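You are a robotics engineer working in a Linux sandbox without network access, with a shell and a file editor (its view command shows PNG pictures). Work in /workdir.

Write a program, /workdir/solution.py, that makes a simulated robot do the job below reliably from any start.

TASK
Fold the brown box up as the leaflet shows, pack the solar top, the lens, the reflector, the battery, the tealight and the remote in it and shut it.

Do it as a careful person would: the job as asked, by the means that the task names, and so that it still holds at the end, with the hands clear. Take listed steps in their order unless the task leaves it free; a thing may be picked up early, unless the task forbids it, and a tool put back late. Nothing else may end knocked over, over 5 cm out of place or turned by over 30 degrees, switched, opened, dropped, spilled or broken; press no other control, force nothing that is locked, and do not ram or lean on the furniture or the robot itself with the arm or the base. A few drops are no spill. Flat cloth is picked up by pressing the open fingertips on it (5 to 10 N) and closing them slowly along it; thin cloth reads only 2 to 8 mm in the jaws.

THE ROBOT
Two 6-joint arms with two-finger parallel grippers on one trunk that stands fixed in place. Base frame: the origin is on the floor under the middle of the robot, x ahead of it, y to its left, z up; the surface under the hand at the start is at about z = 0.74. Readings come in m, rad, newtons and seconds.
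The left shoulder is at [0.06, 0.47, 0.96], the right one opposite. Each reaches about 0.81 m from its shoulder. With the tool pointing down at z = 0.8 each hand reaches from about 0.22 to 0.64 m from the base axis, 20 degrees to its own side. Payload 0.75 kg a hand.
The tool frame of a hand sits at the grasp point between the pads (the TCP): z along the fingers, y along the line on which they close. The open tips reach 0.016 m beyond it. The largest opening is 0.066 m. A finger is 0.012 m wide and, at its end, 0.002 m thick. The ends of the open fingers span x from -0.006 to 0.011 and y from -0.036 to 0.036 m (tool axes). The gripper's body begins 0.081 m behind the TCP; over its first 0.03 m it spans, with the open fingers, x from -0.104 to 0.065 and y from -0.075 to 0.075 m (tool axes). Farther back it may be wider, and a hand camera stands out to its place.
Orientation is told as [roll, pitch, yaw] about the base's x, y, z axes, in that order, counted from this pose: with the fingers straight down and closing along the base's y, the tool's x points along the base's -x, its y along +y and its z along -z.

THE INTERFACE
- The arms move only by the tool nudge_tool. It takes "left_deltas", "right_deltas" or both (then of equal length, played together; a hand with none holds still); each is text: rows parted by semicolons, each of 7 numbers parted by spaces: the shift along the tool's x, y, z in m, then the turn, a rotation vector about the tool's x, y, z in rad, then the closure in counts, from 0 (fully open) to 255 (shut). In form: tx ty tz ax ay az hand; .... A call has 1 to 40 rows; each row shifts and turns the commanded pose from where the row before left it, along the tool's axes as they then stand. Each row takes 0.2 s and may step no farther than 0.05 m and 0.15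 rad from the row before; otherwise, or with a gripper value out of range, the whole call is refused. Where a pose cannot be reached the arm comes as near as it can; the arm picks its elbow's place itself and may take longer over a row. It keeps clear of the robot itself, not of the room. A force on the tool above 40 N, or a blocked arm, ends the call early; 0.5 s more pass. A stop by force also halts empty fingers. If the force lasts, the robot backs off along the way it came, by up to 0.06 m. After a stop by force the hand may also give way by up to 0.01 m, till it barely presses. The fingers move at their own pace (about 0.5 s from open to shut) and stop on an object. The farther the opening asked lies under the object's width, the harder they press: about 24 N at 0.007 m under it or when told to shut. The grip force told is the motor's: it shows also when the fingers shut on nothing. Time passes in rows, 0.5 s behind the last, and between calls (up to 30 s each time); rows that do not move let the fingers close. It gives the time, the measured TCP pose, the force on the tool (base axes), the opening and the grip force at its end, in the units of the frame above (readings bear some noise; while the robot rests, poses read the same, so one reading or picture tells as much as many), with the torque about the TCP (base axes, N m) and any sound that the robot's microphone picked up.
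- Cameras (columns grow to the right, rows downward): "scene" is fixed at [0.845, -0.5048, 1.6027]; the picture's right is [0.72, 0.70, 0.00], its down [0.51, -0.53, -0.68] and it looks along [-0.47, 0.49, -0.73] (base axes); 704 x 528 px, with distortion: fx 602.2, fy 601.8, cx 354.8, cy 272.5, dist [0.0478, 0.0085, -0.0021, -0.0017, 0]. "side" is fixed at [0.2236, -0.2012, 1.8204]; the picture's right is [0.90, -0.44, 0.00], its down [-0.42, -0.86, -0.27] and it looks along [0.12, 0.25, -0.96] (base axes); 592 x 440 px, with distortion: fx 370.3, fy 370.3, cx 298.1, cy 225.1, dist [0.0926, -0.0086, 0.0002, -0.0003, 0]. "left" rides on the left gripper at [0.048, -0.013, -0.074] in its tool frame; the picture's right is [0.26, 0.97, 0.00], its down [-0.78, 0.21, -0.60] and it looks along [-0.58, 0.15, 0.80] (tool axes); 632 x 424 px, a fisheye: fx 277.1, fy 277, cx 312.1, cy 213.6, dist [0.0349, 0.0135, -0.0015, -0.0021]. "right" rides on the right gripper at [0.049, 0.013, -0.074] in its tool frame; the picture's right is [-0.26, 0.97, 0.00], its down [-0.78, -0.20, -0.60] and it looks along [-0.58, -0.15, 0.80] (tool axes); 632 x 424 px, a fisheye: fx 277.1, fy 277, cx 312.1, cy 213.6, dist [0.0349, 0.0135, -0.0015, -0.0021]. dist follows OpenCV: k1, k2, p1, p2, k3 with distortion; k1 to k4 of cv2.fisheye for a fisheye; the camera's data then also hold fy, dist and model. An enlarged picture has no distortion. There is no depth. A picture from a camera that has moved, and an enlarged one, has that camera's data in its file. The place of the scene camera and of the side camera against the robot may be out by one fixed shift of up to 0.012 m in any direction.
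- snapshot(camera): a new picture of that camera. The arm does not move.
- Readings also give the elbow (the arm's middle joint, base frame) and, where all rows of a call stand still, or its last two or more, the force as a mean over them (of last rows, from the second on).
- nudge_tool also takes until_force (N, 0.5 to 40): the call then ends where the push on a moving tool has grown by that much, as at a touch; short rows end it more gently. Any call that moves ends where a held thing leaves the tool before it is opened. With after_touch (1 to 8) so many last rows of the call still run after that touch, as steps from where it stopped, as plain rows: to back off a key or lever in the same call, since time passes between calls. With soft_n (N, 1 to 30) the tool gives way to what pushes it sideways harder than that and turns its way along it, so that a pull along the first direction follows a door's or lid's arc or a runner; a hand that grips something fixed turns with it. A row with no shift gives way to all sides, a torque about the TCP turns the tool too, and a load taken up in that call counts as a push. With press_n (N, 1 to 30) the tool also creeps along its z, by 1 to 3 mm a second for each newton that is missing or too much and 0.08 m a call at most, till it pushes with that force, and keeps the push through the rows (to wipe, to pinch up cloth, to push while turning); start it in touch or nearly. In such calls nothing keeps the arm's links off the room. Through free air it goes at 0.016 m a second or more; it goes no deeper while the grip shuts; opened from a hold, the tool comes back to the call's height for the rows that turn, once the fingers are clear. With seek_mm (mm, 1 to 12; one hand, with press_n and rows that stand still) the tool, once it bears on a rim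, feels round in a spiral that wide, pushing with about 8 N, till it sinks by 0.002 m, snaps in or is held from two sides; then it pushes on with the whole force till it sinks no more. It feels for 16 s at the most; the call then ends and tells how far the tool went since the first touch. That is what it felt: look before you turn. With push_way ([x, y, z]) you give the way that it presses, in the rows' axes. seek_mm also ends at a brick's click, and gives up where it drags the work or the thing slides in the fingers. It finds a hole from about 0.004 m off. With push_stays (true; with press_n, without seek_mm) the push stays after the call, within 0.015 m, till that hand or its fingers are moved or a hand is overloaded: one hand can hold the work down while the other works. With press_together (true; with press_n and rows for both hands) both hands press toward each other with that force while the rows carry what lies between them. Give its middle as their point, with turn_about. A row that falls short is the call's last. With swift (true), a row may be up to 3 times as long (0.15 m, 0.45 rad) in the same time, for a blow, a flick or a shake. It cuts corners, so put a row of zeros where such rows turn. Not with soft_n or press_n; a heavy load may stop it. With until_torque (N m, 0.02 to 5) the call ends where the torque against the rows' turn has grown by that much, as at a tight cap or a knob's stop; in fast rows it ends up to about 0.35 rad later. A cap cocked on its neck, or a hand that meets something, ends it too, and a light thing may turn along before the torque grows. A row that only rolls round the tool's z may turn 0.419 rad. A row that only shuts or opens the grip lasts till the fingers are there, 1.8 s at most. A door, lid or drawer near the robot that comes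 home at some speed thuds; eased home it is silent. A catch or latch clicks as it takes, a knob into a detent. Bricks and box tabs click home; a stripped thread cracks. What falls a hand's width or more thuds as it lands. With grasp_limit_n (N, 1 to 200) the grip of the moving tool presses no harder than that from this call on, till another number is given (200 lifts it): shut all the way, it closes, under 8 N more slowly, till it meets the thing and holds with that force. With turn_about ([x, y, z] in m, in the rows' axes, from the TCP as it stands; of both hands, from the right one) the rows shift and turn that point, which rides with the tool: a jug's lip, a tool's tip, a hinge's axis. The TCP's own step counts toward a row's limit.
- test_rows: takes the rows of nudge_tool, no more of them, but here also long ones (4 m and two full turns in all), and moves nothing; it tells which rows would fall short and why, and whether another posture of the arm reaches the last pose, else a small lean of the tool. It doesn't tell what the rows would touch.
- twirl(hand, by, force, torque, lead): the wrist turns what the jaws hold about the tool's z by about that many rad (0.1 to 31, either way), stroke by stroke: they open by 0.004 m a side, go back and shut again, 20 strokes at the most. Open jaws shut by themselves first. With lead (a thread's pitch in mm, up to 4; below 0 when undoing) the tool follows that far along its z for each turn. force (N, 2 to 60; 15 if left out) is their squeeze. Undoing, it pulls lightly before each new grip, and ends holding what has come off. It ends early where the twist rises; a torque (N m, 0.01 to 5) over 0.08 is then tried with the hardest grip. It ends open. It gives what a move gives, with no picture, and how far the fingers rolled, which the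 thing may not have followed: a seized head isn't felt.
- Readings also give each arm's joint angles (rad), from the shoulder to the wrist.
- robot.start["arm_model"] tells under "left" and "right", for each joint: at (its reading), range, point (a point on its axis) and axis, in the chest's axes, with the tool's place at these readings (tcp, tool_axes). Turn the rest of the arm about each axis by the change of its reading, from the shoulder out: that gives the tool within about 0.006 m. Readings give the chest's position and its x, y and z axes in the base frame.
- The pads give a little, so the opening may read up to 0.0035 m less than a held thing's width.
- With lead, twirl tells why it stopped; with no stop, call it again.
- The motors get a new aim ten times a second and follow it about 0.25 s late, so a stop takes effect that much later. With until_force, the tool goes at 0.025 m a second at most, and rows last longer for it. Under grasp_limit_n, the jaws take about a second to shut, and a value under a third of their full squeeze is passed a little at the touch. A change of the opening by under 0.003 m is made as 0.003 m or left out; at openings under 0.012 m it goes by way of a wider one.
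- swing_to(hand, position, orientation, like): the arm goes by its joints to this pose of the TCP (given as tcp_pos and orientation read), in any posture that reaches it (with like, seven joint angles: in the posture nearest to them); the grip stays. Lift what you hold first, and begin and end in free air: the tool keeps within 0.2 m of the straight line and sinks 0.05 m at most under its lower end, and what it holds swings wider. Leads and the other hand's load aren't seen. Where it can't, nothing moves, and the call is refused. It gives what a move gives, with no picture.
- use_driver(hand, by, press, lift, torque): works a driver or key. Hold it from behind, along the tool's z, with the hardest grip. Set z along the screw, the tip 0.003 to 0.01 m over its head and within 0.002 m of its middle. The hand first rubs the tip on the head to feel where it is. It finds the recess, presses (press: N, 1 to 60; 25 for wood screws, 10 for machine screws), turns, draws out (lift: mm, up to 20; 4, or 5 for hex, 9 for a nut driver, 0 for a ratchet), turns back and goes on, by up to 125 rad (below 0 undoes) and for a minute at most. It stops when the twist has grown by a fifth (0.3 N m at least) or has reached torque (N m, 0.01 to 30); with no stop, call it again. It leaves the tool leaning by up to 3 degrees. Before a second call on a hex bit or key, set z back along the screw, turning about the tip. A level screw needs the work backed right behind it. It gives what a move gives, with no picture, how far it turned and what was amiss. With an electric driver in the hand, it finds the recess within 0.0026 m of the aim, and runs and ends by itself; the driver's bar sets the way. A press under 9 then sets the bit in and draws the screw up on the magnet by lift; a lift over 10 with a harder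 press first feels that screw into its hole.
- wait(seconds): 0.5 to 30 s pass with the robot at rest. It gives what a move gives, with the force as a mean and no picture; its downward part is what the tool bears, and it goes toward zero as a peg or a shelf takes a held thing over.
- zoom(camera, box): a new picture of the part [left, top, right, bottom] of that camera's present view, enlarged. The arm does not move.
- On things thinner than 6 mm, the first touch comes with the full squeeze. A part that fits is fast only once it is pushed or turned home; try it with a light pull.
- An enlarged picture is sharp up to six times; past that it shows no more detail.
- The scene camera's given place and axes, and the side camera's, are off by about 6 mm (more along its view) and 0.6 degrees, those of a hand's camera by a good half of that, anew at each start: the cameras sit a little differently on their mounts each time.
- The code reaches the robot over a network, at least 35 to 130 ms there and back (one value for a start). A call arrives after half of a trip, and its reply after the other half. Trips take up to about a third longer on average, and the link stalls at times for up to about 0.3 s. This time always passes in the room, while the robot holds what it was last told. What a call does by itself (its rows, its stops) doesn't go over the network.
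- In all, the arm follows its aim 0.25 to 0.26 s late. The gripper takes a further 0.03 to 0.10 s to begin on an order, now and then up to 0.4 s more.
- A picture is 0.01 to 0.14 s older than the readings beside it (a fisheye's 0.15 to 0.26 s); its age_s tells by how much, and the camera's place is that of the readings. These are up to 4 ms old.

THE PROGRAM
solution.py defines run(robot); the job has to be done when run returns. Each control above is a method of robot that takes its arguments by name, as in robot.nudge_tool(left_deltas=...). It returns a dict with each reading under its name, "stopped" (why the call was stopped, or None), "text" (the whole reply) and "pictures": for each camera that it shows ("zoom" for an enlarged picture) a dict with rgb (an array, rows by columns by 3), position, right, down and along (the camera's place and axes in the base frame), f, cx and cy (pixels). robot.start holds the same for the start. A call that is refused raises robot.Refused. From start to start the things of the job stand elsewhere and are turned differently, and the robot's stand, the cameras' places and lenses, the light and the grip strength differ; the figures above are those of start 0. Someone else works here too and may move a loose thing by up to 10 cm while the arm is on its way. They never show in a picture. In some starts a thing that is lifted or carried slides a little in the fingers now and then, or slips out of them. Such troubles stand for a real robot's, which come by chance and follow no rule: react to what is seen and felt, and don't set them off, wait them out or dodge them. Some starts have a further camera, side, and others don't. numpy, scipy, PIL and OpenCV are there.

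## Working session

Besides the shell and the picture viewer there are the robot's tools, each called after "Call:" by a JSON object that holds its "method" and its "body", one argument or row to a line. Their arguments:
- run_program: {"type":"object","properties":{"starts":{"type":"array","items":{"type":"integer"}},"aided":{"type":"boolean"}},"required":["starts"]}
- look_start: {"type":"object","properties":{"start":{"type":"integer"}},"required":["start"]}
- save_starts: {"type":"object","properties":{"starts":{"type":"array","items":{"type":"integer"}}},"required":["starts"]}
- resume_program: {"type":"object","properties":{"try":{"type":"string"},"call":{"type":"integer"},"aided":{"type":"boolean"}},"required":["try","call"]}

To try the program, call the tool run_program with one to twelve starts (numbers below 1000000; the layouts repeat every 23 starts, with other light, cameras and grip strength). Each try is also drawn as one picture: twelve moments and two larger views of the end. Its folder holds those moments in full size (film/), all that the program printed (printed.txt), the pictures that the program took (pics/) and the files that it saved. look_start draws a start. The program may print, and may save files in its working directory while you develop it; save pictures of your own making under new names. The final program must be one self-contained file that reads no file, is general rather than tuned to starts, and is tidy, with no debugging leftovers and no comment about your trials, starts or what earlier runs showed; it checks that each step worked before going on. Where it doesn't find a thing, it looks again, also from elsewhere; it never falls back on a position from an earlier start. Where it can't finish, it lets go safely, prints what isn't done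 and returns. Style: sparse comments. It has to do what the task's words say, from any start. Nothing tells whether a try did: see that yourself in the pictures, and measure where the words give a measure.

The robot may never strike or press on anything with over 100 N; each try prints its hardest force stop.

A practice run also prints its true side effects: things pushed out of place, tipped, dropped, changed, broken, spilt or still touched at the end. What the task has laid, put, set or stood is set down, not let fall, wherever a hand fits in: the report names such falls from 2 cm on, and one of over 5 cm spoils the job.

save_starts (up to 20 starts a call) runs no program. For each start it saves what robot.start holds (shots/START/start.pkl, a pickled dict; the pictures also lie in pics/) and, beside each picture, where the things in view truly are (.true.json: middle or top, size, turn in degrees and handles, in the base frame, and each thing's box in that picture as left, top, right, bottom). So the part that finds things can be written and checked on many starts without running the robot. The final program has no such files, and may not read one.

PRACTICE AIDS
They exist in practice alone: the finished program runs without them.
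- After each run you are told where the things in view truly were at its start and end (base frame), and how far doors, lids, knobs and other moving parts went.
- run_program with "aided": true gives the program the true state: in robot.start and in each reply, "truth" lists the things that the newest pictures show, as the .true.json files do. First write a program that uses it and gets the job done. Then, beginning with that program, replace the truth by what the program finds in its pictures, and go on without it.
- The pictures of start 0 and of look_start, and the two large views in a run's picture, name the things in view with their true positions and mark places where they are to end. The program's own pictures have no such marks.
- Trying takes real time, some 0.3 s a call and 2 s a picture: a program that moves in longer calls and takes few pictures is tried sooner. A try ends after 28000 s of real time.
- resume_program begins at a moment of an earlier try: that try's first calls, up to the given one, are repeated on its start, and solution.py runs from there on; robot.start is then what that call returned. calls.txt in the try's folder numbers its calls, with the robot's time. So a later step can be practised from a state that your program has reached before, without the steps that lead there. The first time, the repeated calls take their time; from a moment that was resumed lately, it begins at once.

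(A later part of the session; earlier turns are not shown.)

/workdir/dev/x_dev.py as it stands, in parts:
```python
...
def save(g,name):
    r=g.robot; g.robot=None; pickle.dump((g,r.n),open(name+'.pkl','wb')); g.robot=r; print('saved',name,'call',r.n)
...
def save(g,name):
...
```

Call:
{"method": "run_program", "body": {
  "starts": [170,171,172,173,174,175,176,177,178,179,180]
}}

```text
start 170: the program ran to its end; ended at 1739 s after 822 calls; force stops 2, the hardest at 40 N; side effects: none; picture: runs/094_start170/film.png
truly, at the start (base frame, m): brown box middle [0.409, -0.054, 0.741], turned 161.0 degrees; solar top middle [0.319, 0.25, 0.75], turned 31.0 degrees; brown box inside top [0.409, -0.056, 0.743], turned 161.0 degrees; lens middle [0.34, 0.389, 0.751], turned -17.0 degrees; reflector middle [0.54, 0.197, 0.752], turned 15.0 degrees; battery middle [0.459, 0.392, 0.748], turned -10.0 degrees; tealight middle [0.477, 0.296, 0.753], turned 32.0 degrees; remote middle [0.587, 0.371, 0.748], turned -4.0 degrees; brown box right side middle [0.289, -0.013, 0.741], turned to 0.0 degrees (shut 90.0, open 0.0); brown box right front ear middle [0.331, 0.112, 0.741], turned to -0.0 degrees (shut 90.0, open 0.0); brown box front wall middle [0.452, 0.071, 0.741], turned to -0.0 degrees (shut 90.0, open 0.0); brown box wall top middle [0.461, 0.099, 0.741], turned to -0.0 degrees (shut 90.0, open 0.0); brown box inner wall middle [0.47, 0.125, 0.741], turned to 0.0 degrees (shut 90.0, open 0.0); brown box right back ear middle [0.247, -0.138, 0.741], turned to 0.0 degrees (shut 90.0, open 0.0); brown box back wall middle [0.367, -0.179, 0.741], turned to -0.0 degrees (shut 90.0, open 0.0); brown box left side middle [0.53, -0.095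, 0.741], turned to 0.0 degrees (shut 90.0, open 0.0)
truly, at the end (base frame, m): brown box middle [0.391, 0.194, 0.741], turned 179.0 degrees; solar top middle [0.436, 0.133, 0.753], turned 15.0 degrees; brown box inside top [0.391, 0.192, 0.743], turned 179.0 degrees; lens middle [0.351, 0.137, 0.754], turned -77.0 degrees; reflector middle [0.43, 0.186, 0.755], turned -31.0 degrees; battery middle [0.352, 0.196, 0.751], turned -93.0 degrees; tealight middle [0.353, 0.253, 0.756], turned 1.0 degrees; remote middle [0.435, 0.25, 0.751], turned -90.0 degrees; brown box right front ear middle [0.32, 0.299, 0.767], turned to 89.6 degrees (shut 90.0, open 0.0); brown box right side middle [0.289, 0.196, 0.767], turned to 89.8 degrees (shut 90.0, open 0.0); brown box right lid wing middle [0.297, 0.192, 0.772], turned to 98.4 degrees (shut 90.0, open 0.0); brown box wall top middle [0.393, 0.297, 0.793], turned to 87.8 degrees (shut 90.0, open 0.0); brown box lid flap middle [0.392, 0.289, 0.77], turned to 86.9 degrees (shut 90.0, open 0.0); brown box inner wall middle [0.392, 0.294, 0.768], turned to 91.4 degrees (shut 90.0, open 0.0); brown box front wall middle [0.393, 0.301, 0.767], turned to 89.4 degrees (shut 90.0, open 0.0); brown box lid middle [0.39, 0.187, 0.792], turned to 92.8 degrees (shut 90.0, open 0.0)
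truly, parts that move: brown box right side turns from 90 (shut) to 0 (open) degrees: 0 at the start, -0.1 to 150.9 on the way, 89.8 at the end; brown box right front ear turns from 90 (shut) to 0 (open) degrees: -0 at the start, -45.1 to 152.6 on the way, 89.6 at the end; brown box front wall turns from 90 (shut) to 0 (open) degrees: -0 at the start, -0.1 to 90.5 on the way, 89.4 at the end; brown box wall top turns from 90 (shut) to 0 (open) degrees: -0 at the start, -0 to 98.4 on the way, 87.8 at the end; brown box inner wall turns from 90 (shut) to 0 (open) degrees: 0 at the start, 0 to 109.9 on the way, 91.4 at the end; brown box right back ear turns from 90 (shut) to 0 (open) degrees: 0 at the start, -45 to 152.2 on the way, 89.5 at the end; brown box back wall turns from 90 (shut) to 0 (open) degrees: -0 at the start, -3.1 to 90.5 on the way, 87.6 at the end; brown box left side turns from 90 (shut) to 0 (open) degrees: 0 at the start, 0 to 158.8 on the way, 90.8 at the end
The box is folded, packed and shut.

start 171: the program ran to its end; ended at 1794 s after 835 calls; force stops 0; side effects: none; picture: runs/094_start171/film.png
truly, at the start (base frame, m): brown box middle [0.476, -0.044, 0.741], turned -173.0 degrees; solar top middle [0.329, 0.22, 0.75], turned -15.0 degrees; brown box inside top [0.476, -0.046, 0.743], turned -173.0 degrees; lens middle [0.376, 0.339, 0.751], turned 28.0 degrees; reflector middle [0.475, 0.254, 0.752], turned -21.0 degrees; battery middle [0.469, 0.335, 0.748], turned -1.0 degrees; tealight middle [0.591, 0.251, 0.753], turned 26.0 degrees; remote middle [0.552, 0.328, 0.748], turned -13.0 degrees; stock carton middle [0.485, 0.645, 0.765], turned -91.0 degrees; brown box right side middle [0.35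, -0.058, 0.741], turned to 0.0 degrees (shut 90.0, open 0.0); brown box right front ear middle [0.335, 0.073, 0.741], turned to -0.0 degrees (shut 90.0, open 0.0); brown box inner wall middle [0.454, 0.144, 0.741], turned to 0.0 degrees (shut 90.0, open 0.0); brown box right back ear middle [0.365, -0.189, 0.741], turned to 0.0 degrees (shut 90.0, open 0.0); brown box front wall middle [0.461, 0.087, 0.741], turned to -0.0 degrees (shut 90.0, open 0.0); brown box wall top middle [0.458, 0.116, 0.741], turned to -0.0 degrees (shut 90.0, open 0.0); stock carton middle [0.675, 0.645, 0.765], turned -89.0 degrees
truly, at the end (base frame, m): brown box middle [0.406, 0.191, 0.741], turned -179.0 degrees; lens middle [0.366, 0.128, 0.754], turned -2.0 degrees; reflector middle [0.448, 0.189, 0.755], turned -34.0 degrees; battery middle [0.368, 0.194, 0.751], turned -90.0 degrees; tealight middle [0.367, 0.247, 0.756], turned -19.0 degrees; remote middle [0.448, 0.251, 0.751], turned -87.0 degrees; brown box right front ear middle [0.332, 0.294, 0.767], turned to 89.6 degrees (shut 90.0, open 0.0); brown box right side middle [0.304, 0.19, 0.767], turned to 89.9 degrees (shut 90.0, open 0.0); brown box right lid wing middle [0.311, 0.186, 0.772], turned to 96.0 degrees (shut 90.0, open 0.0); brown box wall top middle [0.404, 0.295, 0.793], turned to 86.6 degrees (shut 90.0, open 0.0); brown box lid flap middle [0.405, 0.286, 0.77], turned to 87.0 degrees (shut 90.0, open 0.0); brown box inner wall middle [0.404, 0.291, 0.768], turned to 92.6 degrees (shut 90.0, open 0.0); brown box front wall middle [0.404, 0.298, 0.767], turned to 89.4 degrees (shut 90.0, open 0.0); brown box lid middle [0.406, 0.184, 0.792], turned to 92.7 degrees (shut 90.0, open 0.0); brown box right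 back ear middle [0.334, 0.087, 0.767], turned to 89.5 degrees (shut 90.0, open 0.0); brown box left front ear middle [0.477, 0.295, 0.767], turned to 89.6 degrees (shut 90.0, open 0.0)
truly, parts that move: brown box right side turns from 90 (shut) to 0 (open) degrees: 0 at the start, -0.1 to 153 on the way, 89.9 at the end; brown box right front ear turns from 90 (shut) to 0 (open) degrees: -0 at the start, -52.6 to 155.4 on the way, 89.6 at the end; brown box inner wall turns from 90 (shut) to 0 (open) degrees: 0 at the start, 0 to 110.4 on the way, 92.6 at the end; brown box right back ear turns from 90 (shut) to 0 (open) degrees: 0 at the start, -52.5 to 154.1 on the way, 89.5 at the end; brown box front wall turns from 90 (shut) to 0 (open) degrees: -0 at the start, -0.1 to 90.5 on the way, 89.4 at the end; brown box wall top turns from 90 (shut) to 0 (open) degrees: -0 at the start, -0 to 98.1 on the way, 86.6 at the end; brown box right lid wing turns from 90 (shut) to 0 (open) degrees: 0 at the start, 0 to 172 on the way, 96 at the end; brown box lid turns from 90 (shut) to 0 (open) degrees: 0 at the start, -5.2 to 92.7 on the way, 92.7 at the end
The box is folded, packed and shut.

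start 172: the program ran to its end; ended at 1753 s after 833 calls; force stops 1, the hardest at 40 N; side effects: none; picture: runs/094_start172/film.png
truly, at the start (base frame, m): brown box middle [0.449, -0.04, 0.741], turned -160.0 degrees; solar top middle [0.374, 0.242, 0.75], turned 1.0 degrees; brown box inside top [0.449, -0.041, 0.743], turned -160.0 degrees; lens middle [0.371, 0.324, 0.751], turned 13.0 degrees; reflector middle [0.459, 0.262, 0.752], turned -3.0 degrees; battery middle [0.444, 0.36, 0.748], turned -7.0 degrees; tealight middle [0.564, 0.19, 0.753], turned -6.0 degrees; remote middle [0.562, 0.337, 0.748], turned -11.0 degrees; brown box right side middle [0.329, -0.083, 0.741], turned to 0.0 degrees (shut 90.0, open 0.0); brown box right front ear middle [0.284, 0.041, 0.741], turned to -0.0 degrees (shut 90.0, open 0.0); brown box front wall middle [0.403, 0.085, 0.741], turned to -0.0 degrees (shut 90.0, open 0.0); brown box wall top middle [0.394, 0.112, 0.741], turned to -0.0 degrees (shut 90.0, open 0.0); brown box inner wall middle [0.384, 0.138, 0.741], turned to 0.0 degrees (shut 90.0, open 0.0); brown box right back ear middle [0.375, -0.207, 0.741], turned to 0.0 degrees (shut 90.0, open 0.0); brown box back wall middle [0.494, -0.164, 0.741], turned to -0.0 degrees (shut 90.0, open 0.0); brown box left side middle [0.568, 0.004, 0.741], turned to 0.0 degrees (shut 90.0, open 0.0)
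truly, at the end (base frame, m): brown box middle [0.404, 0.197, 0.741], turned -179.0 degrees; solar top middle [0.444, 0.139, 0.753], turned -28.0 degrees; brown box inside top [0.404, 0.196, 0.743], turned -179.0 degrees; lens middle [0.365, 0.136, 0.754], turned -16.0 degrees; reflector middle [0.443, 0.19, 0.755], turned -32.0 degrees; battery middle [0.367, 0.196, 0.751], turned -88.0 degrees; tealight middle [0.363, 0.248, 0.756], turned -34.0 degrees; remote middle [0.444, 0.254, 0.751], turned -89.0 degrees; brown box right front ear middle [0.33, 0.3, 0.767], turned to 89.6 degrees (shut 90.0, open 0.0); brown box right side middle [0.302, 0.196, 0.767], turned to 90.0 degrees (shut 90.0, open 0.0); brown box right lid wing middle [0.309, 0.192, 0.771], turned to 95.7 degrees (shut 90.0, open 0.0); brown box wall top middle [0.402, 0.301, 0.792], turned to 93.1 degrees (shut 90.0, open 0.0); brown box lid flap middle [0.402, 0.292, 0.769], turned to 86.7 degrees (shut 90.0, open 0.0); brown box inner wall middle [0.402, 0.297, 0.767], turned to 86.1 degrees (shut 90.0, open 0.0); brown box front wall middle [0.402, 0.304, 0.767], turned to 89.5 degrees (shut 90.0, open 0.0); brown box lid middle [0.404, 0.19, 0.791], turned to 93.0 degrees (shut 90.0, open 0.0)
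truly, parts that move: brown box right side turns from 90 (shut) to 0 (open) degrees: 0 at the start, -0.1 to 153.4 on the way, 90 at the end; brown box right front ear turns from 90 (shut) to 0 (open) degrees: -0 at the start, -53.7 to 154.6 on the way, 89.6 at the end; brown box front wall turns from 90 (shut) to 0 (open) degrees: -0 at the start, -0.1 to 90.6 on the way, 89.5 at the end; brown box wall top turns from 90 (shut) to 0 (open) degrees: -0 at the start, -0 to 98.3 on the way, 93.1 at the end; brown box inner wall turns from 90 (shut) to 0 (open) degrees: 0 at the start, 0 to 110.2 on the way, 86.1 at the end; brown box right back ear turns from 90 (shut) to 0 (open) degrees: 0 at the start, -53.7 to 155.9 on the way, 89.5 at the end; brown box back wall turns from 90 (shut) to 0 (open) degrees: -0 at the start, -3.2 to 90.5 on the way, 87.6 at the end; brown box left side turns from 90 (shut) to 0 (open) degrees: 0 at the start, 0 to 158.3 on the way, 90.6 at the end
The box is folded, packed and shut.

start 173: the program ran to its end; ended at 1801 s after 858 calls; force stops 0; side effects: none; picture: runs/094_start173/film.png
truly, at the start (base frame, m): brown box middle [0.426, -0.06, 0.741], turned -170.0 degrees; solar top middle [0.374, 0.211, 0.75], turned 6.0 degrees; brown box inside top [0.426, -0.061, 0.743], turned -170.0 degrees; lens middle [0.293, 0.24, 0.751], turned 7.0 degrees; reflector middle [0.479, 0.223, 0.752], turned -28.0 degrees; battery middle [0.452, 0.295, 0.748], turned 18.0 degrees; tealight middle [0.547, 0.243, 0.753], turned -6.0 degrees; remote middle [0.644, 0.225, 0.748], turned 11.0 degrees; brown box right front ear middle [0.277, 0.048, 0.741], turned to -0.0 degrees (shut 90.0, open 0.0); brown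 box right side middle [0.301, -0.082, 0.741], turned to 0.0 degrees (shut 90.0, open 0.0); brown box inner wall middle [0.392, 0.127, 0.741], turned to 0.0 degrees (shut 90.0, open 0.0); brown box front wall middle [0.402, 0.071, 0.741], turned to -0.0 degrees (shut 90.0, open 0.0); brown box wall top middle [0.397, 0.099, 0.741], turned to -0.0 degrees (shut 90.0, open 0.0); brown box right back ear middle [0.325, -0.212, 0.741], turned to 0.0 degrees (shut 90.0, open 0.0); brown box back wall middle [0.45, -0.19, 0.741], turned to -0.0 degrees (shut 90.0, open 0.0); brown box left front ear middle [0.527, 0.094, 0.741], turned to -0.0 degrees (shut 90.0, open 0.0)
truly, at the end (base frame, m): brown box middle [0.413, 0.195, 0.741], turned 179.0 degrees; solar top middle [0.452, 0.135, 0.753], turned -10.0 degrees; brown box inside top [0.413, 0.194, 0.743], turned 179.0 degrees; lens middle [0.37, 0.132, 0.754], turned -9.0 degrees; reflector middle [0.454, 0.186, 0.755], turned -44.0 degrees; battery middle [0.376, 0.198, 0.751], turned 90.0 degrees; tealight middle [0.373, 0.247, 0.756], turned -51.0 degrees; remote middle [0.455, 0.247, 0.751], turned -91.0 degrees; brown box right front ear middle [0.342, 0.3, 0.767], turned to 89.6 degrees (shut 90.0, open 0.0); brown box right lid wing middle [0.317, 0.193, 0.772], turned to 92.8 degrees (shut 90.0, open 0.0); brown box right side middle [0.311, 0.197, 0.767], turned to 90.2 degrees (shut 90.0, open 0.0); brown box wall top middle [0.414, 0.299, 0.793], turned to 87.8 degrees (shut 90.0, open 0.0); brown box lid flap middle [0.414, 0.291, 0.771], turned to 87.2 degrees (shut 90.0, open 0.0); brown box inner wall middle [0.414, 0.295, 0.768], turned to 91.4 degrees (shut 90.0, open 0.0); brown box lid middle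 [0.413, 0.188, 0.792], turned to 92.5 degrees (shut 90.0, open 0.0); brown box front wall middle [0.414, 0.302, 0.767], turned to 89.4 degrees (shut 90.0, open 0.0)
truly, parts that move: brown box right front ear turns from 90 (shut) to 0 (open) degrees: -0 at the start, -62.2 to 157.3 on the way, 89.6 at the end; brown box right side turns from 90 (shut) to 0 (open) degrees: 0 at the start, -0.1 to 155.8 on the way, 90.2 at the end; brown box inner wall turns from 90 (shut) to 0 (open) degrees: 0 at the start, 0 to 110.3 on the way, 91.4 at the end; brown box front wall turns from 90 (shut) to 0 (open) degrees: -0 at the start, -0.1 to 90.6 on the way, 89.4 at the end; brown box wall top turns from 90 (shut) to 0 (open) degrees: -0 at the start, -0 to 98.4 on the way, 87.8 at the end; brown box right back ear turns from 90 (shut) to 0 (open) degrees: 0 at the start, -62.1 to 158.9 on the way, 89.5 at the end; brown box back wall turns from 90 (shut) to 0 (open) degrees: -0 at the start, -3.2 to 90.5 on the way, 87.6 at the end; brown box left front ear turns from 90 (shut) to 0 (open) degrees: -0 at the start, -69.8 to 158.5 on the way, 89.6 at the end
The box is folded, packed and shut.

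start 174: the program ran to its end; ended at 1768 s after 822 calls; force stops 0; side effects: none; picture: runs/094_start174/film.png
truly, at the start (base frame, m): brown box middle [0.434, -0.043, 0.741], turned -156.0 degrees; solar top middle [0.34, 0.212, 0.75], turned 16.0 degrees; brown box inside top [0.434, -0.044, 0.743], turned -156.0 degrees; lens middle [0.308, 0.296, 0.751], turned -15.0 degrees; reflector middle [0.447, 0.241, 0.752], turned 12.0 degrees; battery middle [0.435, 0.347, 0.748], turned 5.0 degrees; tealight middle [0.541, 0.195, 0.753], turned 31.0 degrees; remote middle [0.514, 0.377, 0.748], turned -11.0 degrees; brown box right front ear middle [0.264, 0.027, 0.741], turned to -0.0 degrees (shut 90.0, open 0.0); brown box right side middle [0.317, -0.094, 0.741], turned to 0.0 degrees (shut 90.0, open 0.0); brown box front wall middle [0.38, 0.078, 0.741], turned to -0.0 degrees (shut 90.0, open 0.0); brown box inner wall middle [0.357, 0.13, 0.741], turned to 0.0 degrees (shut 90.0, open 0.0); brown box wall top middle [0.368, 0.105, 0.741], turned to -0.0 degrees (shut 90.0, open 0.0); brown box left front ear middle [0.496, 0.13, 0.741], turned to -0.0 degrees (shut 90.0, open 0.0); brown box right back ear middle [0.371, -0.215, 0.741], turned to 0.0 degrees (shut 90.0, open 0.0); stock carton middle [0.485, 0.645, 0.765], turned -91.0 degrees
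truly, at the end (base frame, m): brown box middle [0.408, 0.196, 0.741], turned -179.0 degrees; solar top middle [0.447, 0.133, 0.753], turned 2.0 degrees; brown box inside top [0.408, 0.194, 0.743], turned -179.0 degrees; lens middle [0.368, 0.134, 0.754], turned -45.0 degrees; reflector middle [0.449, 0.187, 0.755], turned -32.0 degrees; battery middle [0.369, 0.191, 0.751], turned -85.0 degrees; tealight middle [0.366, 0.248, 0.756], turned 1.0 degrees; remote middle [0.447, 0.251, 0.751], turned -89.0 degrees; brown box right front ear middle [0.334, 0.299, 0.767], turned to 89.6 degrees (shut 90.0, open 0.0); brown box right side middle [0.306, 0.195, 0.767], turned to 90.2 degrees (shut 90.0, open 0.0); brown box right lid wing middle [0.312, 0.191, 0.771], turned to 92.7 degrees (shut 90.0, open 0.0); brown box wall top middle [0.406, 0.3, 0.793], turned to 89.0 degrees (shut 90.0, open 0.0); brown box lid flap middle [0.407, 0.291, 0.768], turned to 86.5 degrees (shut 90.0, open 0.0); brown box inner wall middle [0.406, 0.296, 0.768], turned to 90.2 degrees (shut 90.0, open 0.0); brown box front wall middle [0.406, 0.303, 0.767], turned to 89.4 degrees (shut 90.0, open 0.0); brown box lid middle [0.408, 0.189, 0.791], turned to 93.3 degrees (shut 90.0, open 0.0)
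truly, parts that move: brown box right front ear turns from 90 (shut) to 0 (open) degrees: -0 at the start, -71.9 to 159 on the way, 89.6 at the end; brown box right side turns from 90 (shut) to 0 (open) degrees: 0 at the start, -0.1 to 158.9 on the way, 90.2 at the end; brown box front wall turns from 90 (shut) to 0 (open) degrees: -0 at the start, -0.1 to 90.6 on the way, 89.4 at the end; brown box inner wall turns from 90 (shut) to 0 (open) degrees: 0 at the start, 0 to 110.6 on the way, 90.2 at the end; brown box wall top turns from 90 (shut) to 0 (open) degrees: -0 at the start, -0 to 98.4 on the way, 89 at the end; brown box left front ear turns from 90 (shut) to 0 (open) degrees: -0 at the start, -71.6 to 159.4 on the way, 89.6 at the end; brown box right back ear turns from 90 (shut) to 0 (open) degrees: 0 at the start, -71.9 to 157 on the way, 89.5 at the end; brown box right lid wing turns from 90 (shut) to 0 (open) degrees: 0 at the start, -0.2 to 172 on the way, 92.7 at the end
The box is folded, packed and shut.

start 175: the program ran to its end; ended at 1710 s after 827 calls; force stops 0; side effects: none; picture: runs/094_start175/film.png
truly, at the start (base frame, m): brown box middle [0.416, -0.064, 0.741], turned 174.0 degrees; solar top middle [0.357, 0.218, 0.75], turned -3.0 degrees; brown box inside top [0.415, -0.065, 0.743], turned 174.0 degrees; lens middle [0.341, 0.322, 0.751], turned -23.0 degrees; reflector middle [0.449, 0.211, 0.752], turned -23.0 degrees; battery middle [0.442, 0.337, 0.748], turned 18.0 degrees; tealight middle [0.519, 0.215, 0.753], turned 7.0 degrees; remote middle [0.642, 0.23, 0.748], turned -4.0 degrees; brown box right side middle [0.289, -0.049, 0.741], turned to 0.0 degrees (shut 90.0, open 0.0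); brown box right front ear middle [0.304, 0.082, 0.741], turned to -0.0 degrees (shut 90.0, open 0.0); brown box front wall middle [0.43, 0.068, 0.741], turned to -0.0 degrees (shut 90.0, open 0.0); brown box right back ear middle [0.275, -0.18, 0.741], turned to 0.0 degrees (shut 90.0, open 0.0); brown box wall top middle [0.434, 0.096, 0.741], turned to -0.0 degrees (shut 90.0, open 0.0); brown box inner wall middle [0.437, 0.125, 0.741], turned to 0.0 degrees (shut 90.0, open 0.0); brown box back wall middle [0.401, -0.195, 0.741], turned to -0.0 degrees (shut 90.0, open 0.0); brown box left side middle [0.542, -0.078, 0.741], turned to 0.0 degrees (shut 90.0, open 0.0)
truly, at the end (base frame, m): brown box middle [0.413, 0.204, 0.741], turned 178.0 degrees; solar top middle [0.448, 0.139, 0.753], turned -21.0 degrees; brown box inside top [0.413, 0.203, 0.743], turned 178.0 degrees; lens middle [0.37, 0.142, 0.754], turned -58.0 degrees; reflector middle [0.451, 0.194, 0.755], turned -71.0 degrees; battery middle [0.375, 0.207, 0.751], turned 87.0 degrees; tealight middle [0.376, 0.26, 0.756], turned -41.0 degrees; remote middle [0.455, 0.254, 0.751], turned -93.0 degrees; brown box right side middle [0.312, 0.209, 0.767], turned to 89.8 degrees (shut 90.0, open 0.0); brown box right lid wing middle [0.317, 0.205, 0.772], turned to 93.8 degrees (shut 90.0, open 0.0); brown box wall top middle [0.417, 0.308, 0.793], turned to 89.0 degrees (shut 90.0, open 0.0); brown box lid flap middle [0.417, 0.3, 0.771], turned to 87.1 degrees (shut 90.0, open 0.0); brown box lid middle [0.413, 0.197, 0.792], turned to 92.6 degrees (shut 90.0, open 0.0); brown box inner wall middle [0.417, 0.304, 0.768], turned to 90.2 degrees (shut 90.0, open 0.0); brown box front wall middle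 [0.417, 0.311, 0.767], turned to 89.4 degrees (shut 90.0, open 0.0); brown box right back ear middle [0.336, 0.104, 0.767], turned to 89.5 degrees (shut 90.0, open 0.0)
truly, parts that move: brown box right side turns from 90 (shut) to 0 (open) degrees: 0 at the start, 0 to 151.7 on the way, 89.8 at the end; brown box right front ear turns from 90 (shut) to 0 (open) degrees: -0 at the start, -47.6 to 156.5 on the way, 89.6 at the end; brown box front wall turns from 90 (shut) to 0 (open) degrees: -0 at the start, -0.1 to 90.5 on the way, 89.4 at the end; brown box right back ear turns from 90 (shut) to 0 (open) degrees: 0 at the start, -47.6 to 152.5 on the way, 89.5 at the end; brown box wall top turns from 90 (shut) to 0 (open) degrees: -0 at the start, -0 to 98.5 on the way, 89 at the end; brown box inner wall turns from 90 (shut) to 0 (open) degrees: 0 at the start, 0 to 110.2 on the way, 90.2 at the end; brown box back wall turns from 90 (shut) to 0 (open) degrees: -0 at the start, -3.1 to 90.5 on the way, 87.6 at the end; brown box left side turns from 90 (shut) to 0 (open) degrees: 0 at the start, 0 to 158.8 on the way, 90.6 at the end
The box is folded, packed and shut.

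start 176: the program ran to its end; ended at 1736 s after 839 calls; force stops 0; side effects: none; picture: runs/094_start176/film.png
truly, at the start (base frame, m): brown box middle [0.478, 0.006, 0.741], turned 165.0 degrees; solar top middle [0.34, 0.224, 0.75], turned -26.0 degrees; brown box inside top [0.478, 0.004, 0.743], turned 165.0 degrees; lens middle [0.344, 0.304, 0.751], turned 9.0 degrees; reflector middle [0.421, 0.277, 0.752], turned 16.0 degrees; battery middle [0.445, 0.345, 0.748], turned 6.0 degrees; tealight middle [0.522, 0.266, 0.753], turned -15.0 degrees; remote middle [0.535, 0.35, 0.748], turned 33.0 degrees; brown box right back ear middle [0.321, -0.087, 0.741], turned to 0.0 degrees (shut 90.0, open 0.0); brown box right side middle [0.355, 0.04, 0.741], turned to 0.0 degrees (shut 90.0, open 0.0); brown box back wall middle [0.443, -0.122, 0.741], turned to -0.0 degrees (shut 90.0, open 0.0); brown box right lid wing middle [0.295, -0.216, 0.741], turned to 0.0 degrees (shut 90.0, open 0.0); brown box right front ear middle [0.391, 0.167, 0.741], turned to -0.0 degrees (shut 90.0, open 0.0); brown box lid middle [0.409, -0.244, 0.741], turned to 0.0 degrees (shut 90.0, open 0.0); brown box front wall middle [0.513, 0.133, 0.741], turned to -0.0 degrees (shut 90.0, open 0.0); brown box inner wall middle [0.528, 0.189, 0.741], turned to 0.0 degrees (shut 90.0, open 0.0)
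truly, at the end (base frame, m): brown box middle [0.416, 0.188, 0.741], turned 180.0 degrees; solar top middle [0.454, 0.127, 0.753], turned -41.0 degrees; brown box inside top [0.416, 0.186, 0.743], turned 180.0 degrees; lens middle [0.375, 0.128, 0.754], turned -21.0 degrees; reflector middle [0.455, 0.184, 0.755], turned 2.0 degrees; battery middle [0.376, 0.192, 0.751], turned -90.0 degrees; tealight middle [0.376, 0.239, 0.756], turned -60.0 degrees; remote middle [0.459, 0.245, 0.751], turned -91.0 degrees; brown box right front ear middle [0.344, 0.291, 0.767], turned to 89.6 degrees (shut 90.0, open 0.0); brown box right side middle [0.314, 0.188, 0.767], turned to 89.8 degrees (shut 90.0, open 0.0); brown box right lid wing middle [0.321, 0.184, 0.772], turned to 96.7 degrees (shut 90.0, open 0.0); brown box wall top middle [0.416, 0.291, 0.793], turned to 88.9 degrees (shut 90.0, open 0.0); brown box lid flap middle [0.416, 0.283, 0.77], turned to 87.0 degrees (shut 90.0, open 0.0); brown box inner wall middle [0.416, 0.287, 0.768], turned to 90.3 degrees (shut 90.0, open 0.0); brown box front wall middle [0.416, 0.295, 0.767], turned to 89.4 degrees (shut 90.0, open 0.0); brown box lid middle [0.416, 0.181, 0.792], turned to 92.8 degrees (shut 90.0, open 0.0)
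truly, parts that move: brown box right back ear turns from 90 (shut) to 0 (open) degrees: 0 at the start, -42.8 to 152.8 on the way, 89.5 at the end; brown box right side turns from 90 (shut) to 0 (open) degrees: 0 at the start, 0 to 150.3 on the way, 89.8 at the end; brown box back wall turns from 90 (shut) to 0 (open) degrees: -0 at the start, -3.1 to 90.5 on the way, 87.6 at the end; brown box right lid wing turns from 90 (shut) to 0 (open) degrees: 0 at the start, 0 to 172 on the way, 96.7 at the end; brown box right front ear turns from 90 (shut) to 0 (open) degrees: -0 at the start, -42.9 to 155.7 on the way, 89.6 at the end; brown box lid turns from 90 (shut) to 0 (open) degrees: 0 at the start, -5.7 to 92.8 on the way, 92.8 at the end; brown box front wall turns from 90 (shut) to 0 (open) degrees: -0 at the start, -0.1 to 90.5 on the way, 89.4 at the end; brown box inner wall turns from 90 (shut) to 0 (open) degrees: 0 at the start, -0.1 to 110.1 on the way, 90.3 at the end
The box is folded, packed and shut.

start 177: the program ran to its end; ended at 1773 s after 834 calls; force stops 1, the hardest at 40 N; side effects: none; picture: runs/094_start177/film.png
truly, at the start (base frame, m): brown box middle [0.466, -0.024, 0.741], turned 172.0 degrees; solar top middle [0.293, 0.24, 0.75], turned -34.0 degrees; brown box inside top [0.466, -0.025, 0.743], turned 172.0 degrees; lens middle [0.26, 0.328, 0.751], turned -10.0 degrees; reflector middle [0.415, 0.322, 0.752], turned -10.0 degrees; battery middle [0.406, 0.404, 0.748], turned 17.0 degrees; tealight middle [0.53, 0.291, 0.753], turned 41.0 degrees; remote middle [0.521, 0.371, 0.748], turned -7.0 degrees; brown box right side middle [0.34, -0.006, 0.741], turned to 0.0 degrees (shut 90.0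, open 0.0); brown box right front ear middle [0.359, 0.125, 0.741], turned to -0.0 degrees (shut 90.0, open 0.0); brown box right back ear middle [0.322, -0.136, 0.741], turned to 0.0 degrees (shut 90.0, open 0.0); brown box front wall middle [0.485, 0.107, 0.741], turned to -0.0 degrees (shut 90.0, open 0.0); brown box back wall middle [0.448, -0.155, 0.741], turned to -0.0 degrees (shut 90.0, open 0.0); brown box wall top middle [0.489, 0.136, 0.741], turned to -0.0 degrees (shut 90.0, open 0.0); stock carton middle [0.435, 0.695, 0.765], turned -91.0 degrees; brown box inner wall middle [0.493, 0.164, 0.741], turned to 0.0 degrees (shut 90.0, open 0.0)
truly, at the end (base frame, m): brown box middle [0.406, 0.197, 0.741], turned -180.0 degrees; solar top middle [0.447, 0.139, 0.753], turned -34.0 degrees; brown box inside top [0.406, 0.196, 0.743], turned -180.0 degrees; lens middle [0.366, 0.139, 0.754], turned -70.0 degrees; reflector middle [0.447, 0.193, 0.755], turned -40.0 degrees; battery middle [0.365, 0.2, 0.751], turned -92.0 degrees; tealight middle [0.364, 0.248, 0.756], turned -4.0 degrees; remote middle [0.446, 0.254, 0.751], turned -89.0 degrees; brown box right front ear middle [0.333, 0.3, 0.767], turned to 89.6 degrees (shut 90.0, open 0.0); brown box right side middle [0.304, 0.197, 0.767], turned to 90.1 degrees (shut 90.0, open 0.0); brown box right lid wing middle [0.311, 0.193, 0.771], turned to 96.0 degrees (shut 90.0, open 0.0); brown box wall top middle [0.405, 0.301, 0.793], turned to 89.2 degrees (shut 90.0, open 0.0); brown box lid flap middle [0.405, 0.292, 0.77], turned to 86.8 degrees (shut 90.0, open 0.0); brown box inner wall middle [0.405, 0.297, 0.768], turned to 90.0 degrees (shut 90.0, open 0.0); brown box front wall middle [0.405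, 0.304, 0.767], turned to 89.4 degrees (shut 90.0, open 0.0); brown box lid middle [0.406, 0.19, 0.792], turned to 92.9 degrees (shut 90.0, open 0.0)
truly, parts that move: brown box right side turns from 90 (shut) to 0 (open) degrees: 0 at the start, -0.1 to 155.5 on the way, 90.1 at the end; brown box right front ear turns from 90 (shut) to 0 (open) degrees: -0 at the start, -61.3 to 156.4 on the way, 89.6 at the end; brown box right back ear turns from 90 (shut) to 0 (open) degrees: 0 at the start, -61.3 to 156.6 on the way, 89.5 at the end; brown box front wall turns from 90 (shut) to 0 (open) degrees: -0 at the start, -0.1 to 90.6 on the way, 89.4 at the end; brown box back wall turns from 90 (shut) to 0 (open) degrees: -0 at the start, -3.2 to 90.5 on the way, 87.6 at the end; brown box wall top turns from 90 (shut) to 0 (open) degrees: -0 at the start, -0 to 98.3 on the way, 89.2 at the end; brown box inner wall turns from 90 (shut) to 0 (open) degrees: 0 at the start, 0 to 110.8 on the way, 90 at the end; brown box lid flap turns from 90 (shut) to 0 (open) degrees: 0 at the start, 0 to 107.2 on the way, 86.8 at the end
The box is folded, packed and shut.

start 178: the program ran to its end; ended at 1745 s after 850 calls; force stops 0; side effects: none; picture: runs/094_start178/film.png
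truly, at the start (base frame, m): brown box middle [0.39, -0.06, 0.741], turned -154.0 degrees; solar top middle [0.317, 0.252, 0.75], turned -1.0 degrees; brown box inside top [0.391, -0.062, 0.743], turned -154.0 degrees; lens middle [0.291, 0.403, 0.751], turned -30.0 degrees; reflector middle [0.481, 0.204, 0.752], turned -30.0 degrees; battery middle [0.4, 0.375, 0.748], turned -4.0 degrees; tealight middle [0.468, 0.363, 0.753], turned -13.0 degrees; remote middle [0.555, 0.349, 0.748], turned -1.0 degrees; brown box right front ear middle [0.218, 0.003, 0.741], turned to -0.0 degrees (shut 90.0, open 0.0); brown box front wall middle [0.332, 0.059, 0.741], turned to -0.0 degrees (shut 90.0, open 0.0); brown box wall top middle [0.319, 0.084, 0.741], turned to -0.0 degrees (shut 90.0, open 0.0); brown box right side middle [0.276, -0.116, 0.741], turned to 0.0 degrees (shut 90.0, open 0.0); brown box inner wall middle [0.307, 0.11, 0.741], turned to 0.0 degrees (shut 90.0, open 0.0); brown box left front ear middle [0.446, 0.114, 0.741], turned to -0.0 degrees (shut 90.0, open 0.0); brown box left side middle [0.504, -0.005, 0.741], turned to 0.0 degrees (shut 90.0, open 0.0); brown box right back ear middle [0.333, -0.234, 0.741], turned to 0.0 degrees (shut 90.0, open 0.0)
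truly, at the end (base frame, m): brown box middle [0.406, 0.193, 0.741], turned 177.0 degrees; solar top middle [0.442, 0.13, 0.753], turned -5.0 degrees; brown box inside top [0.406, 0.192, 0.743], turned 177.0 degrees; lens middle [0.367, 0.135, 0.754], turned -106.0 degrees; reflector middle [0.447, 0.186, 0.755], turned -49.0 degrees; battery middle [0.367, 0.201, 0.751], turned -95.0 degrees; tealight middle [0.368, 0.251, 0.756], turned -61.0 degrees; remote middle [0.451, 0.247, 0.751], turned -94.0 degrees; brown box right side middle [0.305, 0.198, 0.767], turned to 90.6 degrees (shut 90.0, open 0.0); brown box right lid wing middle [0.312, 0.194, 0.771], turned to 99.8 degrees (shut 90.0, open 0.0); brown box right front ear middle [0.339, 0.3, 0.767], turned to 89.6 degrees (shut 90.0, open 0.0); brown box wall top middle [0.411, 0.297, 0.793], turned to 89.0 degrees (shut 90.0, open 0.0); brown box lid middle [0.405, 0.186, 0.791], turned to 93.3 degrees (shut 90.0, open 0.0); brown box lid flap middle [0.411, 0.288, 0.768], turned to 86.4 degrees (shut 90.0, open 0.0); brown box inner wall middle [0.411, 0.293, 0.768], turned to 90.2 degrees (shut 90.0, open 0.0); brown box front wall middle [0.411, 0.3, 0.767], turned to 89.4 degrees (shut 90.0, open 0.0)
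truly, parts that move: brown box right front ear turns from 90 (shut) to 0 (open) degrees: -0 at the start, -74.8 to 159.7 on the way, 89.6 at the end; brown box front wall turns from 90 (shut) to 0 (open) degrees: -0 at the start, -0.1 to 90.6 on the way, 89.4 at the end; brown box wall top turns from 90 (shut) to 0 (open) degrees: -0 at the start, -0 to 98.1 on the way, 89 at the end; brown box right side turns from 90 (shut) to 0 (open) degrees: 0 at the start, 0 to 159.8 on the way, 90.6 at the end; brown box inner wall turns from 90 (shut) to 0 (open) degrees: 0 at the start, 0 to 109 on the way, 90.2 at the end; brown box left front ear turns from 90 (shut) to 0 (open) degrees: -0 at the start, -37.6 to 154.9 on the way, 89.6 at the end; brown box left side turns from 90 (shut) to 0 (open) degrees: 0 at the start, 0 to 149 on the way, 89.2 at the end; brown box right back ear turns from 90 (shut) to 0 (open) degrees: 0 at the start, -74.8 to 156.3 on the way, 89.5 at the end
The box is folded, packed and shut.

start 179: the program ran to its end; ended at 1709 s after 807 calls; force stops 0; side effects: none; picture: runs/094_start179/film.png
truly, at the start (base frame, m): brown box middle [0.394, -0.047, 0.741], turned -164.0 degrees; solar top middle [0.32, 0.232, 0.75], turned 19.0 degrees; brown box inside top [0.394, -0.048, 0.743], turned -164.0 degrees; lens middle [0.349, 0.335, 0.751], turned 10.0 degrees; reflector middle [0.436, 0.27, 0.752], turned -8.0 degrees; battery middle [0.455, 0.358, 0.748], turned -16.0 degrees; tealight middle [0.568, 0.214, 0.753], turned 12.0 degrees; remote middle [0.509, 0.286, 0.748], turned -9.0 degrees; brown box right side middle [0.272, -0.082, 0.741], turned to 0.0 degrees (shut 90.0, open 0.0); brown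 box front wall middle [0.357, 0.081, 0.741], turned to -0.0 degrees (shut 90.0, open 0.0); brown box wall top middle [0.349, 0.108, 0.741], turned to -0.0 degrees (shut 90.0, open 0.0); brown box right front ear middle [0.235, 0.045, 0.741], turned to -0.0 degrees (shut 90.0, open 0.0); brown box inner wall middle [0.341, 0.136, 0.741], turned to 0.0 degrees (shut 90.0, open 0.0); brown box left side middle [0.516, -0.011, 0.741], turned to 0.0 degrees (shut 90.0, open 0.0); brown box back wall middle [0.431, -0.174, 0.741], turned to -0.0 degrees (shut 90.0, open 0.0); brown box right back ear middle [0.309, -0.208, 0.741], turned to 0.0 degrees (shut 90.0, open 0.0)
truly, at the end (base frame, m): brown box middle [0.399, 0.203, 0.741], turned -180.0 degrees; solar top middle [0.439, 0.141, 0.753], turned 3.0 degrees; brown box inside top [0.399, 0.201, 0.743], turned -180.0 degrees; lens middle [0.358, 0.141, 0.754], turned -20.0 degrees; reflector middle [0.44, 0.199, 0.755], turned -24.0 degrees; battery middle [0.357, 0.203, 0.751], turned -90.0 degrees; tealight middle [0.356, 0.256, 0.756], turned -18.0 degrees; remote middle [0.438, 0.259, 0.751], turned -90.0 degrees; brown box right front ear middle [0.326, 0.306, 0.767], turned to 89.6 degrees (shut 90.0, open 0.0); brown box right side middle [0.298, 0.202, 0.767], turned to 90.1 degrees (shut 90.0, open 0.0); brown box right lid wing middle [0.304, 0.199, 0.772], turned to 95.5 degrees (shut 90.0, open 0.0); brown box wall top middle [0.398, 0.306, 0.793], turned to 88.1 degrees (shut 90.0, open 0.0); brown box lid flap middle [0.398, 0.298, 0.771], turned to 87.1 degrees (shut 90.0, open 0.0); brown box inner wall middle [0.398, 0.303, 0.768], turned to 91.1 degrees (shut 90.0, open 0.0); brown box front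 wall middle [0.398, 0.31, 0.767], turned to 89.4 degrees (shut 90.0, open 0.0); brown box lid middle [0.399, 0.196, 0.792], turned to 92.6 degrees (shut 90.0, open 0.0)
truly, parts that move: brown box right side turns from 90 (shut) to 0 (open) degrees: 0 at the start, -0.1 to 153.6 on the way, 90.1 at the end; brown box front wall turns from 90 (shut) to 0 (open) degrees: -0 at the start, -0.1 to 90.5 on the way, 89.4 at the end; brown box wall top turns from 90 (shut) to 0 (open) degrees: -0 at the start, -0 to 98.1 on the way, 88.1 at the end; brown box right front ear turns from 90 (shut) to 0 (open) degrees: -0 at the start, -54.9 to 157.4 on the way, 89.6 at the end; brown box inner wall turns from 90 (shut) to 0 (open) degrees: 0 at the start, 0 to 110 on the way, 91.1 at the end; brown box left side turns from 90 (shut) to 0 (open) degrees: 0 at the start, 0 to 146.6 on the way, 89.2 at the end; brown box back wall turns from 90 (shut) to 0 (open) degrees: -0 at the start, -3.1 to 90.5 on the way, 87.6 at the end; brown box right back ear turns from 90 (shut) to 0 (open) degrees: 0 at the start, -54.9 to 155.4 on the way, 89.5 at the end
The box is folded, packed and shut.

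start 180: the program ran to its end; ended at 1760 s after 830 calls; force stops 1, the hardest at 40 N; side effects: none; picture: runs/094_start180/film.png
truly, at the start (base frame, m): brown box middle [0.385, -0.004, 0.741], turned 150.0 degrees; solar top middle [0.267, 0.247, 0.75], turned 6.0 degrees; brown box inside top [0.384, -0.006, 0.743], turned 150.0 degrees; lens middle [0.28, 0.361, 0.751], turned 3.0 degrees; reflector middle [0.354, 0.29, 0.752], turned 27.0 degrees; battery middle [0.398, 0.394, 0.748], turned -16.0 degrees; tealight middle [0.509, 0.231, 0.753], turned 15.0 degrees; remote middle [0.483, 0.357, 0.748], turned 11.0 degrees; brown box right side middle [0.275, 0.06, 0.741], turned to 0.0 degrees (shut 90.0, open 0.0); brown box right back ear middle [0.209, -0.055, 0.741], turned to 0.0 degrees (shut 90.0, open 0.0); brown box back wall middle [0.319, -0.119, 0.741], turned to -0.0 degrees (shut 90.0, open 0.0); brown box right front ear middle [0.341, 0.174, 0.741], turned to -0.0 degrees (shut 90.0, open 0.0); brown box front wall middle [0.451, 0.11, 0.741], turned to -0.0 degrees (shut 90.0, open 0.0); brown box wall top middle [0.466, 0.135, 0.741], turned to -0.0 degrees (shut 90.0, open 0.0); brown box left side middle [0.495, -0.068, 0.741], turned to 0.0 degrees (shut 90.0, open 0.0); brown box right lid wing middle [0.152, -0.173, 0.741], turned to 0.0 degrees (shut 90.0, open 0.0)
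truly, at the end (base frame, m): brown box middle [0.415, 0.197, 0.741], turned 179.0 degrees; solar top middle [0.456, 0.135, 0.753], turned 20.0 degrees; lens middle [0.375, 0.139, 0.754], turned -74.0 degrees; reflector middle [0.453, 0.191, 0.755], turned 11.0 degrees; battery middle [0.372, 0.197, 0.751], turned -92.0 degrees; tealight middle [0.375, 0.252, 0.756], turned -32.0 degrees; remote middle [0.456, 0.255, 0.751], turned -89.0 degrees; brown box right side middle [0.314, 0.198, 0.767], turned to 89.3 degrees (shut 90.0, open 0.0); brown box right front ear middle [0.345, 0.301, 0.767], turned to 89.6 degrees (shut 90.0, open 0.0); brown box right lid wing middle [0.321, 0.194, 0.771], turned to 97.3 degrees (shut 90.0, open 0.0); brown box wall top middle [0.417, 0.3, 0.793], turned to 87.8 degrees (shut 90.0, open 0.0); brown box lid flap middle [0.417, 0.292, 0.769], turned to 86.8 degrees (shut 90.0, open 0.0); brown box lid middle [0.415, 0.189, 0.791], turned to 93.0 degrees (shut 90.0, open 0.0); brown box inner wall middle [0.417, 0.296, 0.768], turned to 91.3 degrees (shut 90.0, open 0.0); brown box front wall middle [0.417, 0.303, 0.767], turned to 89.4 degrees (shut 90.0, open 0.0); brown box right back ear middle [0.34, 0.094, 0.767], turned to 89.5 degrees (shut 90.0, open 0.0)
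truly, parts that move: brown box right side turns from 90 (shut) to 0 (open) degrees: 0 at the start, 0 to 148.2 on the way, 89.3 at the end; brown box right back ear turns from 90 (shut) to 0 (open) degrees: 0 at the start, -33.9 to 150.1 on the way, 89.5 at the end; brown box back wall turns from 90 (shut) to 0 (open) degrees: -0 at the start, -3.1 to 90.5 on the way, 87.6 at the end; brown box right front ear turns from 90 (shut) to 0 (open) degrees: -0 at the start, -34 to 155.4 on the way, 89.6 at the end; brown box front wall turns from 90 (shut) to 0 (open) degrees: -0 at the start, -0.1 to 90.5 on the way, 89.4 at the end; brown box wall top turns from 90 (shut) to 0 (open) degrees: -0 at the start, -0 to 98.3 on the way, 87.8 at the end; brown box left side turns from 90 (shut) to 0 (open) degrees: 0 at the start, 0 to 158.5 on the way, 90.3 at the end; brown box right lid wing turns from 90 (shut) to 0 (open) degrees: 0 at the start, 0 to 172 on the way, 97.3 at the end
The box is folded, packed and shut.
```

```bash
cd /workdir; python3 - <<'E'
import glob
from PIL import Image, ImageDraw
ds=sorted(glob.glob('runs/093_start*')+glob.glob('runs/094_start*'))
for k,name in ((10,'packed'),(11,'end')):
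    W,H=260,220
    S=Image.new('RGB',(W*6,H*4))
    for i,d in enumerate(ds):
        f=sorted(glob.glob(d+'/film/*.png'))[k]
        im=Image.open(f).convert('RGB').crop((190,150,450,370))
        ImageDraw.Draw(im).text((3,3),d[-3:]+' '+f.split('_')[-1][:-4],fill=(255,255,0))
        S.paste(im,((i%6)*W,(i//6)*H))
    S.save(f'/tmp/sheet_{name}.png')
im=Image.open(sorted(glob.glob('runs/094_start171/film/*.png'))[10]); w,h=im.size
im.crop((int(w*.3),int(h*.35),int(w*.8),int(h*.9))).resize((800,660),Image.LANCZOS).save('/tmp/c171.png')
E
```

```text
(no output)
```

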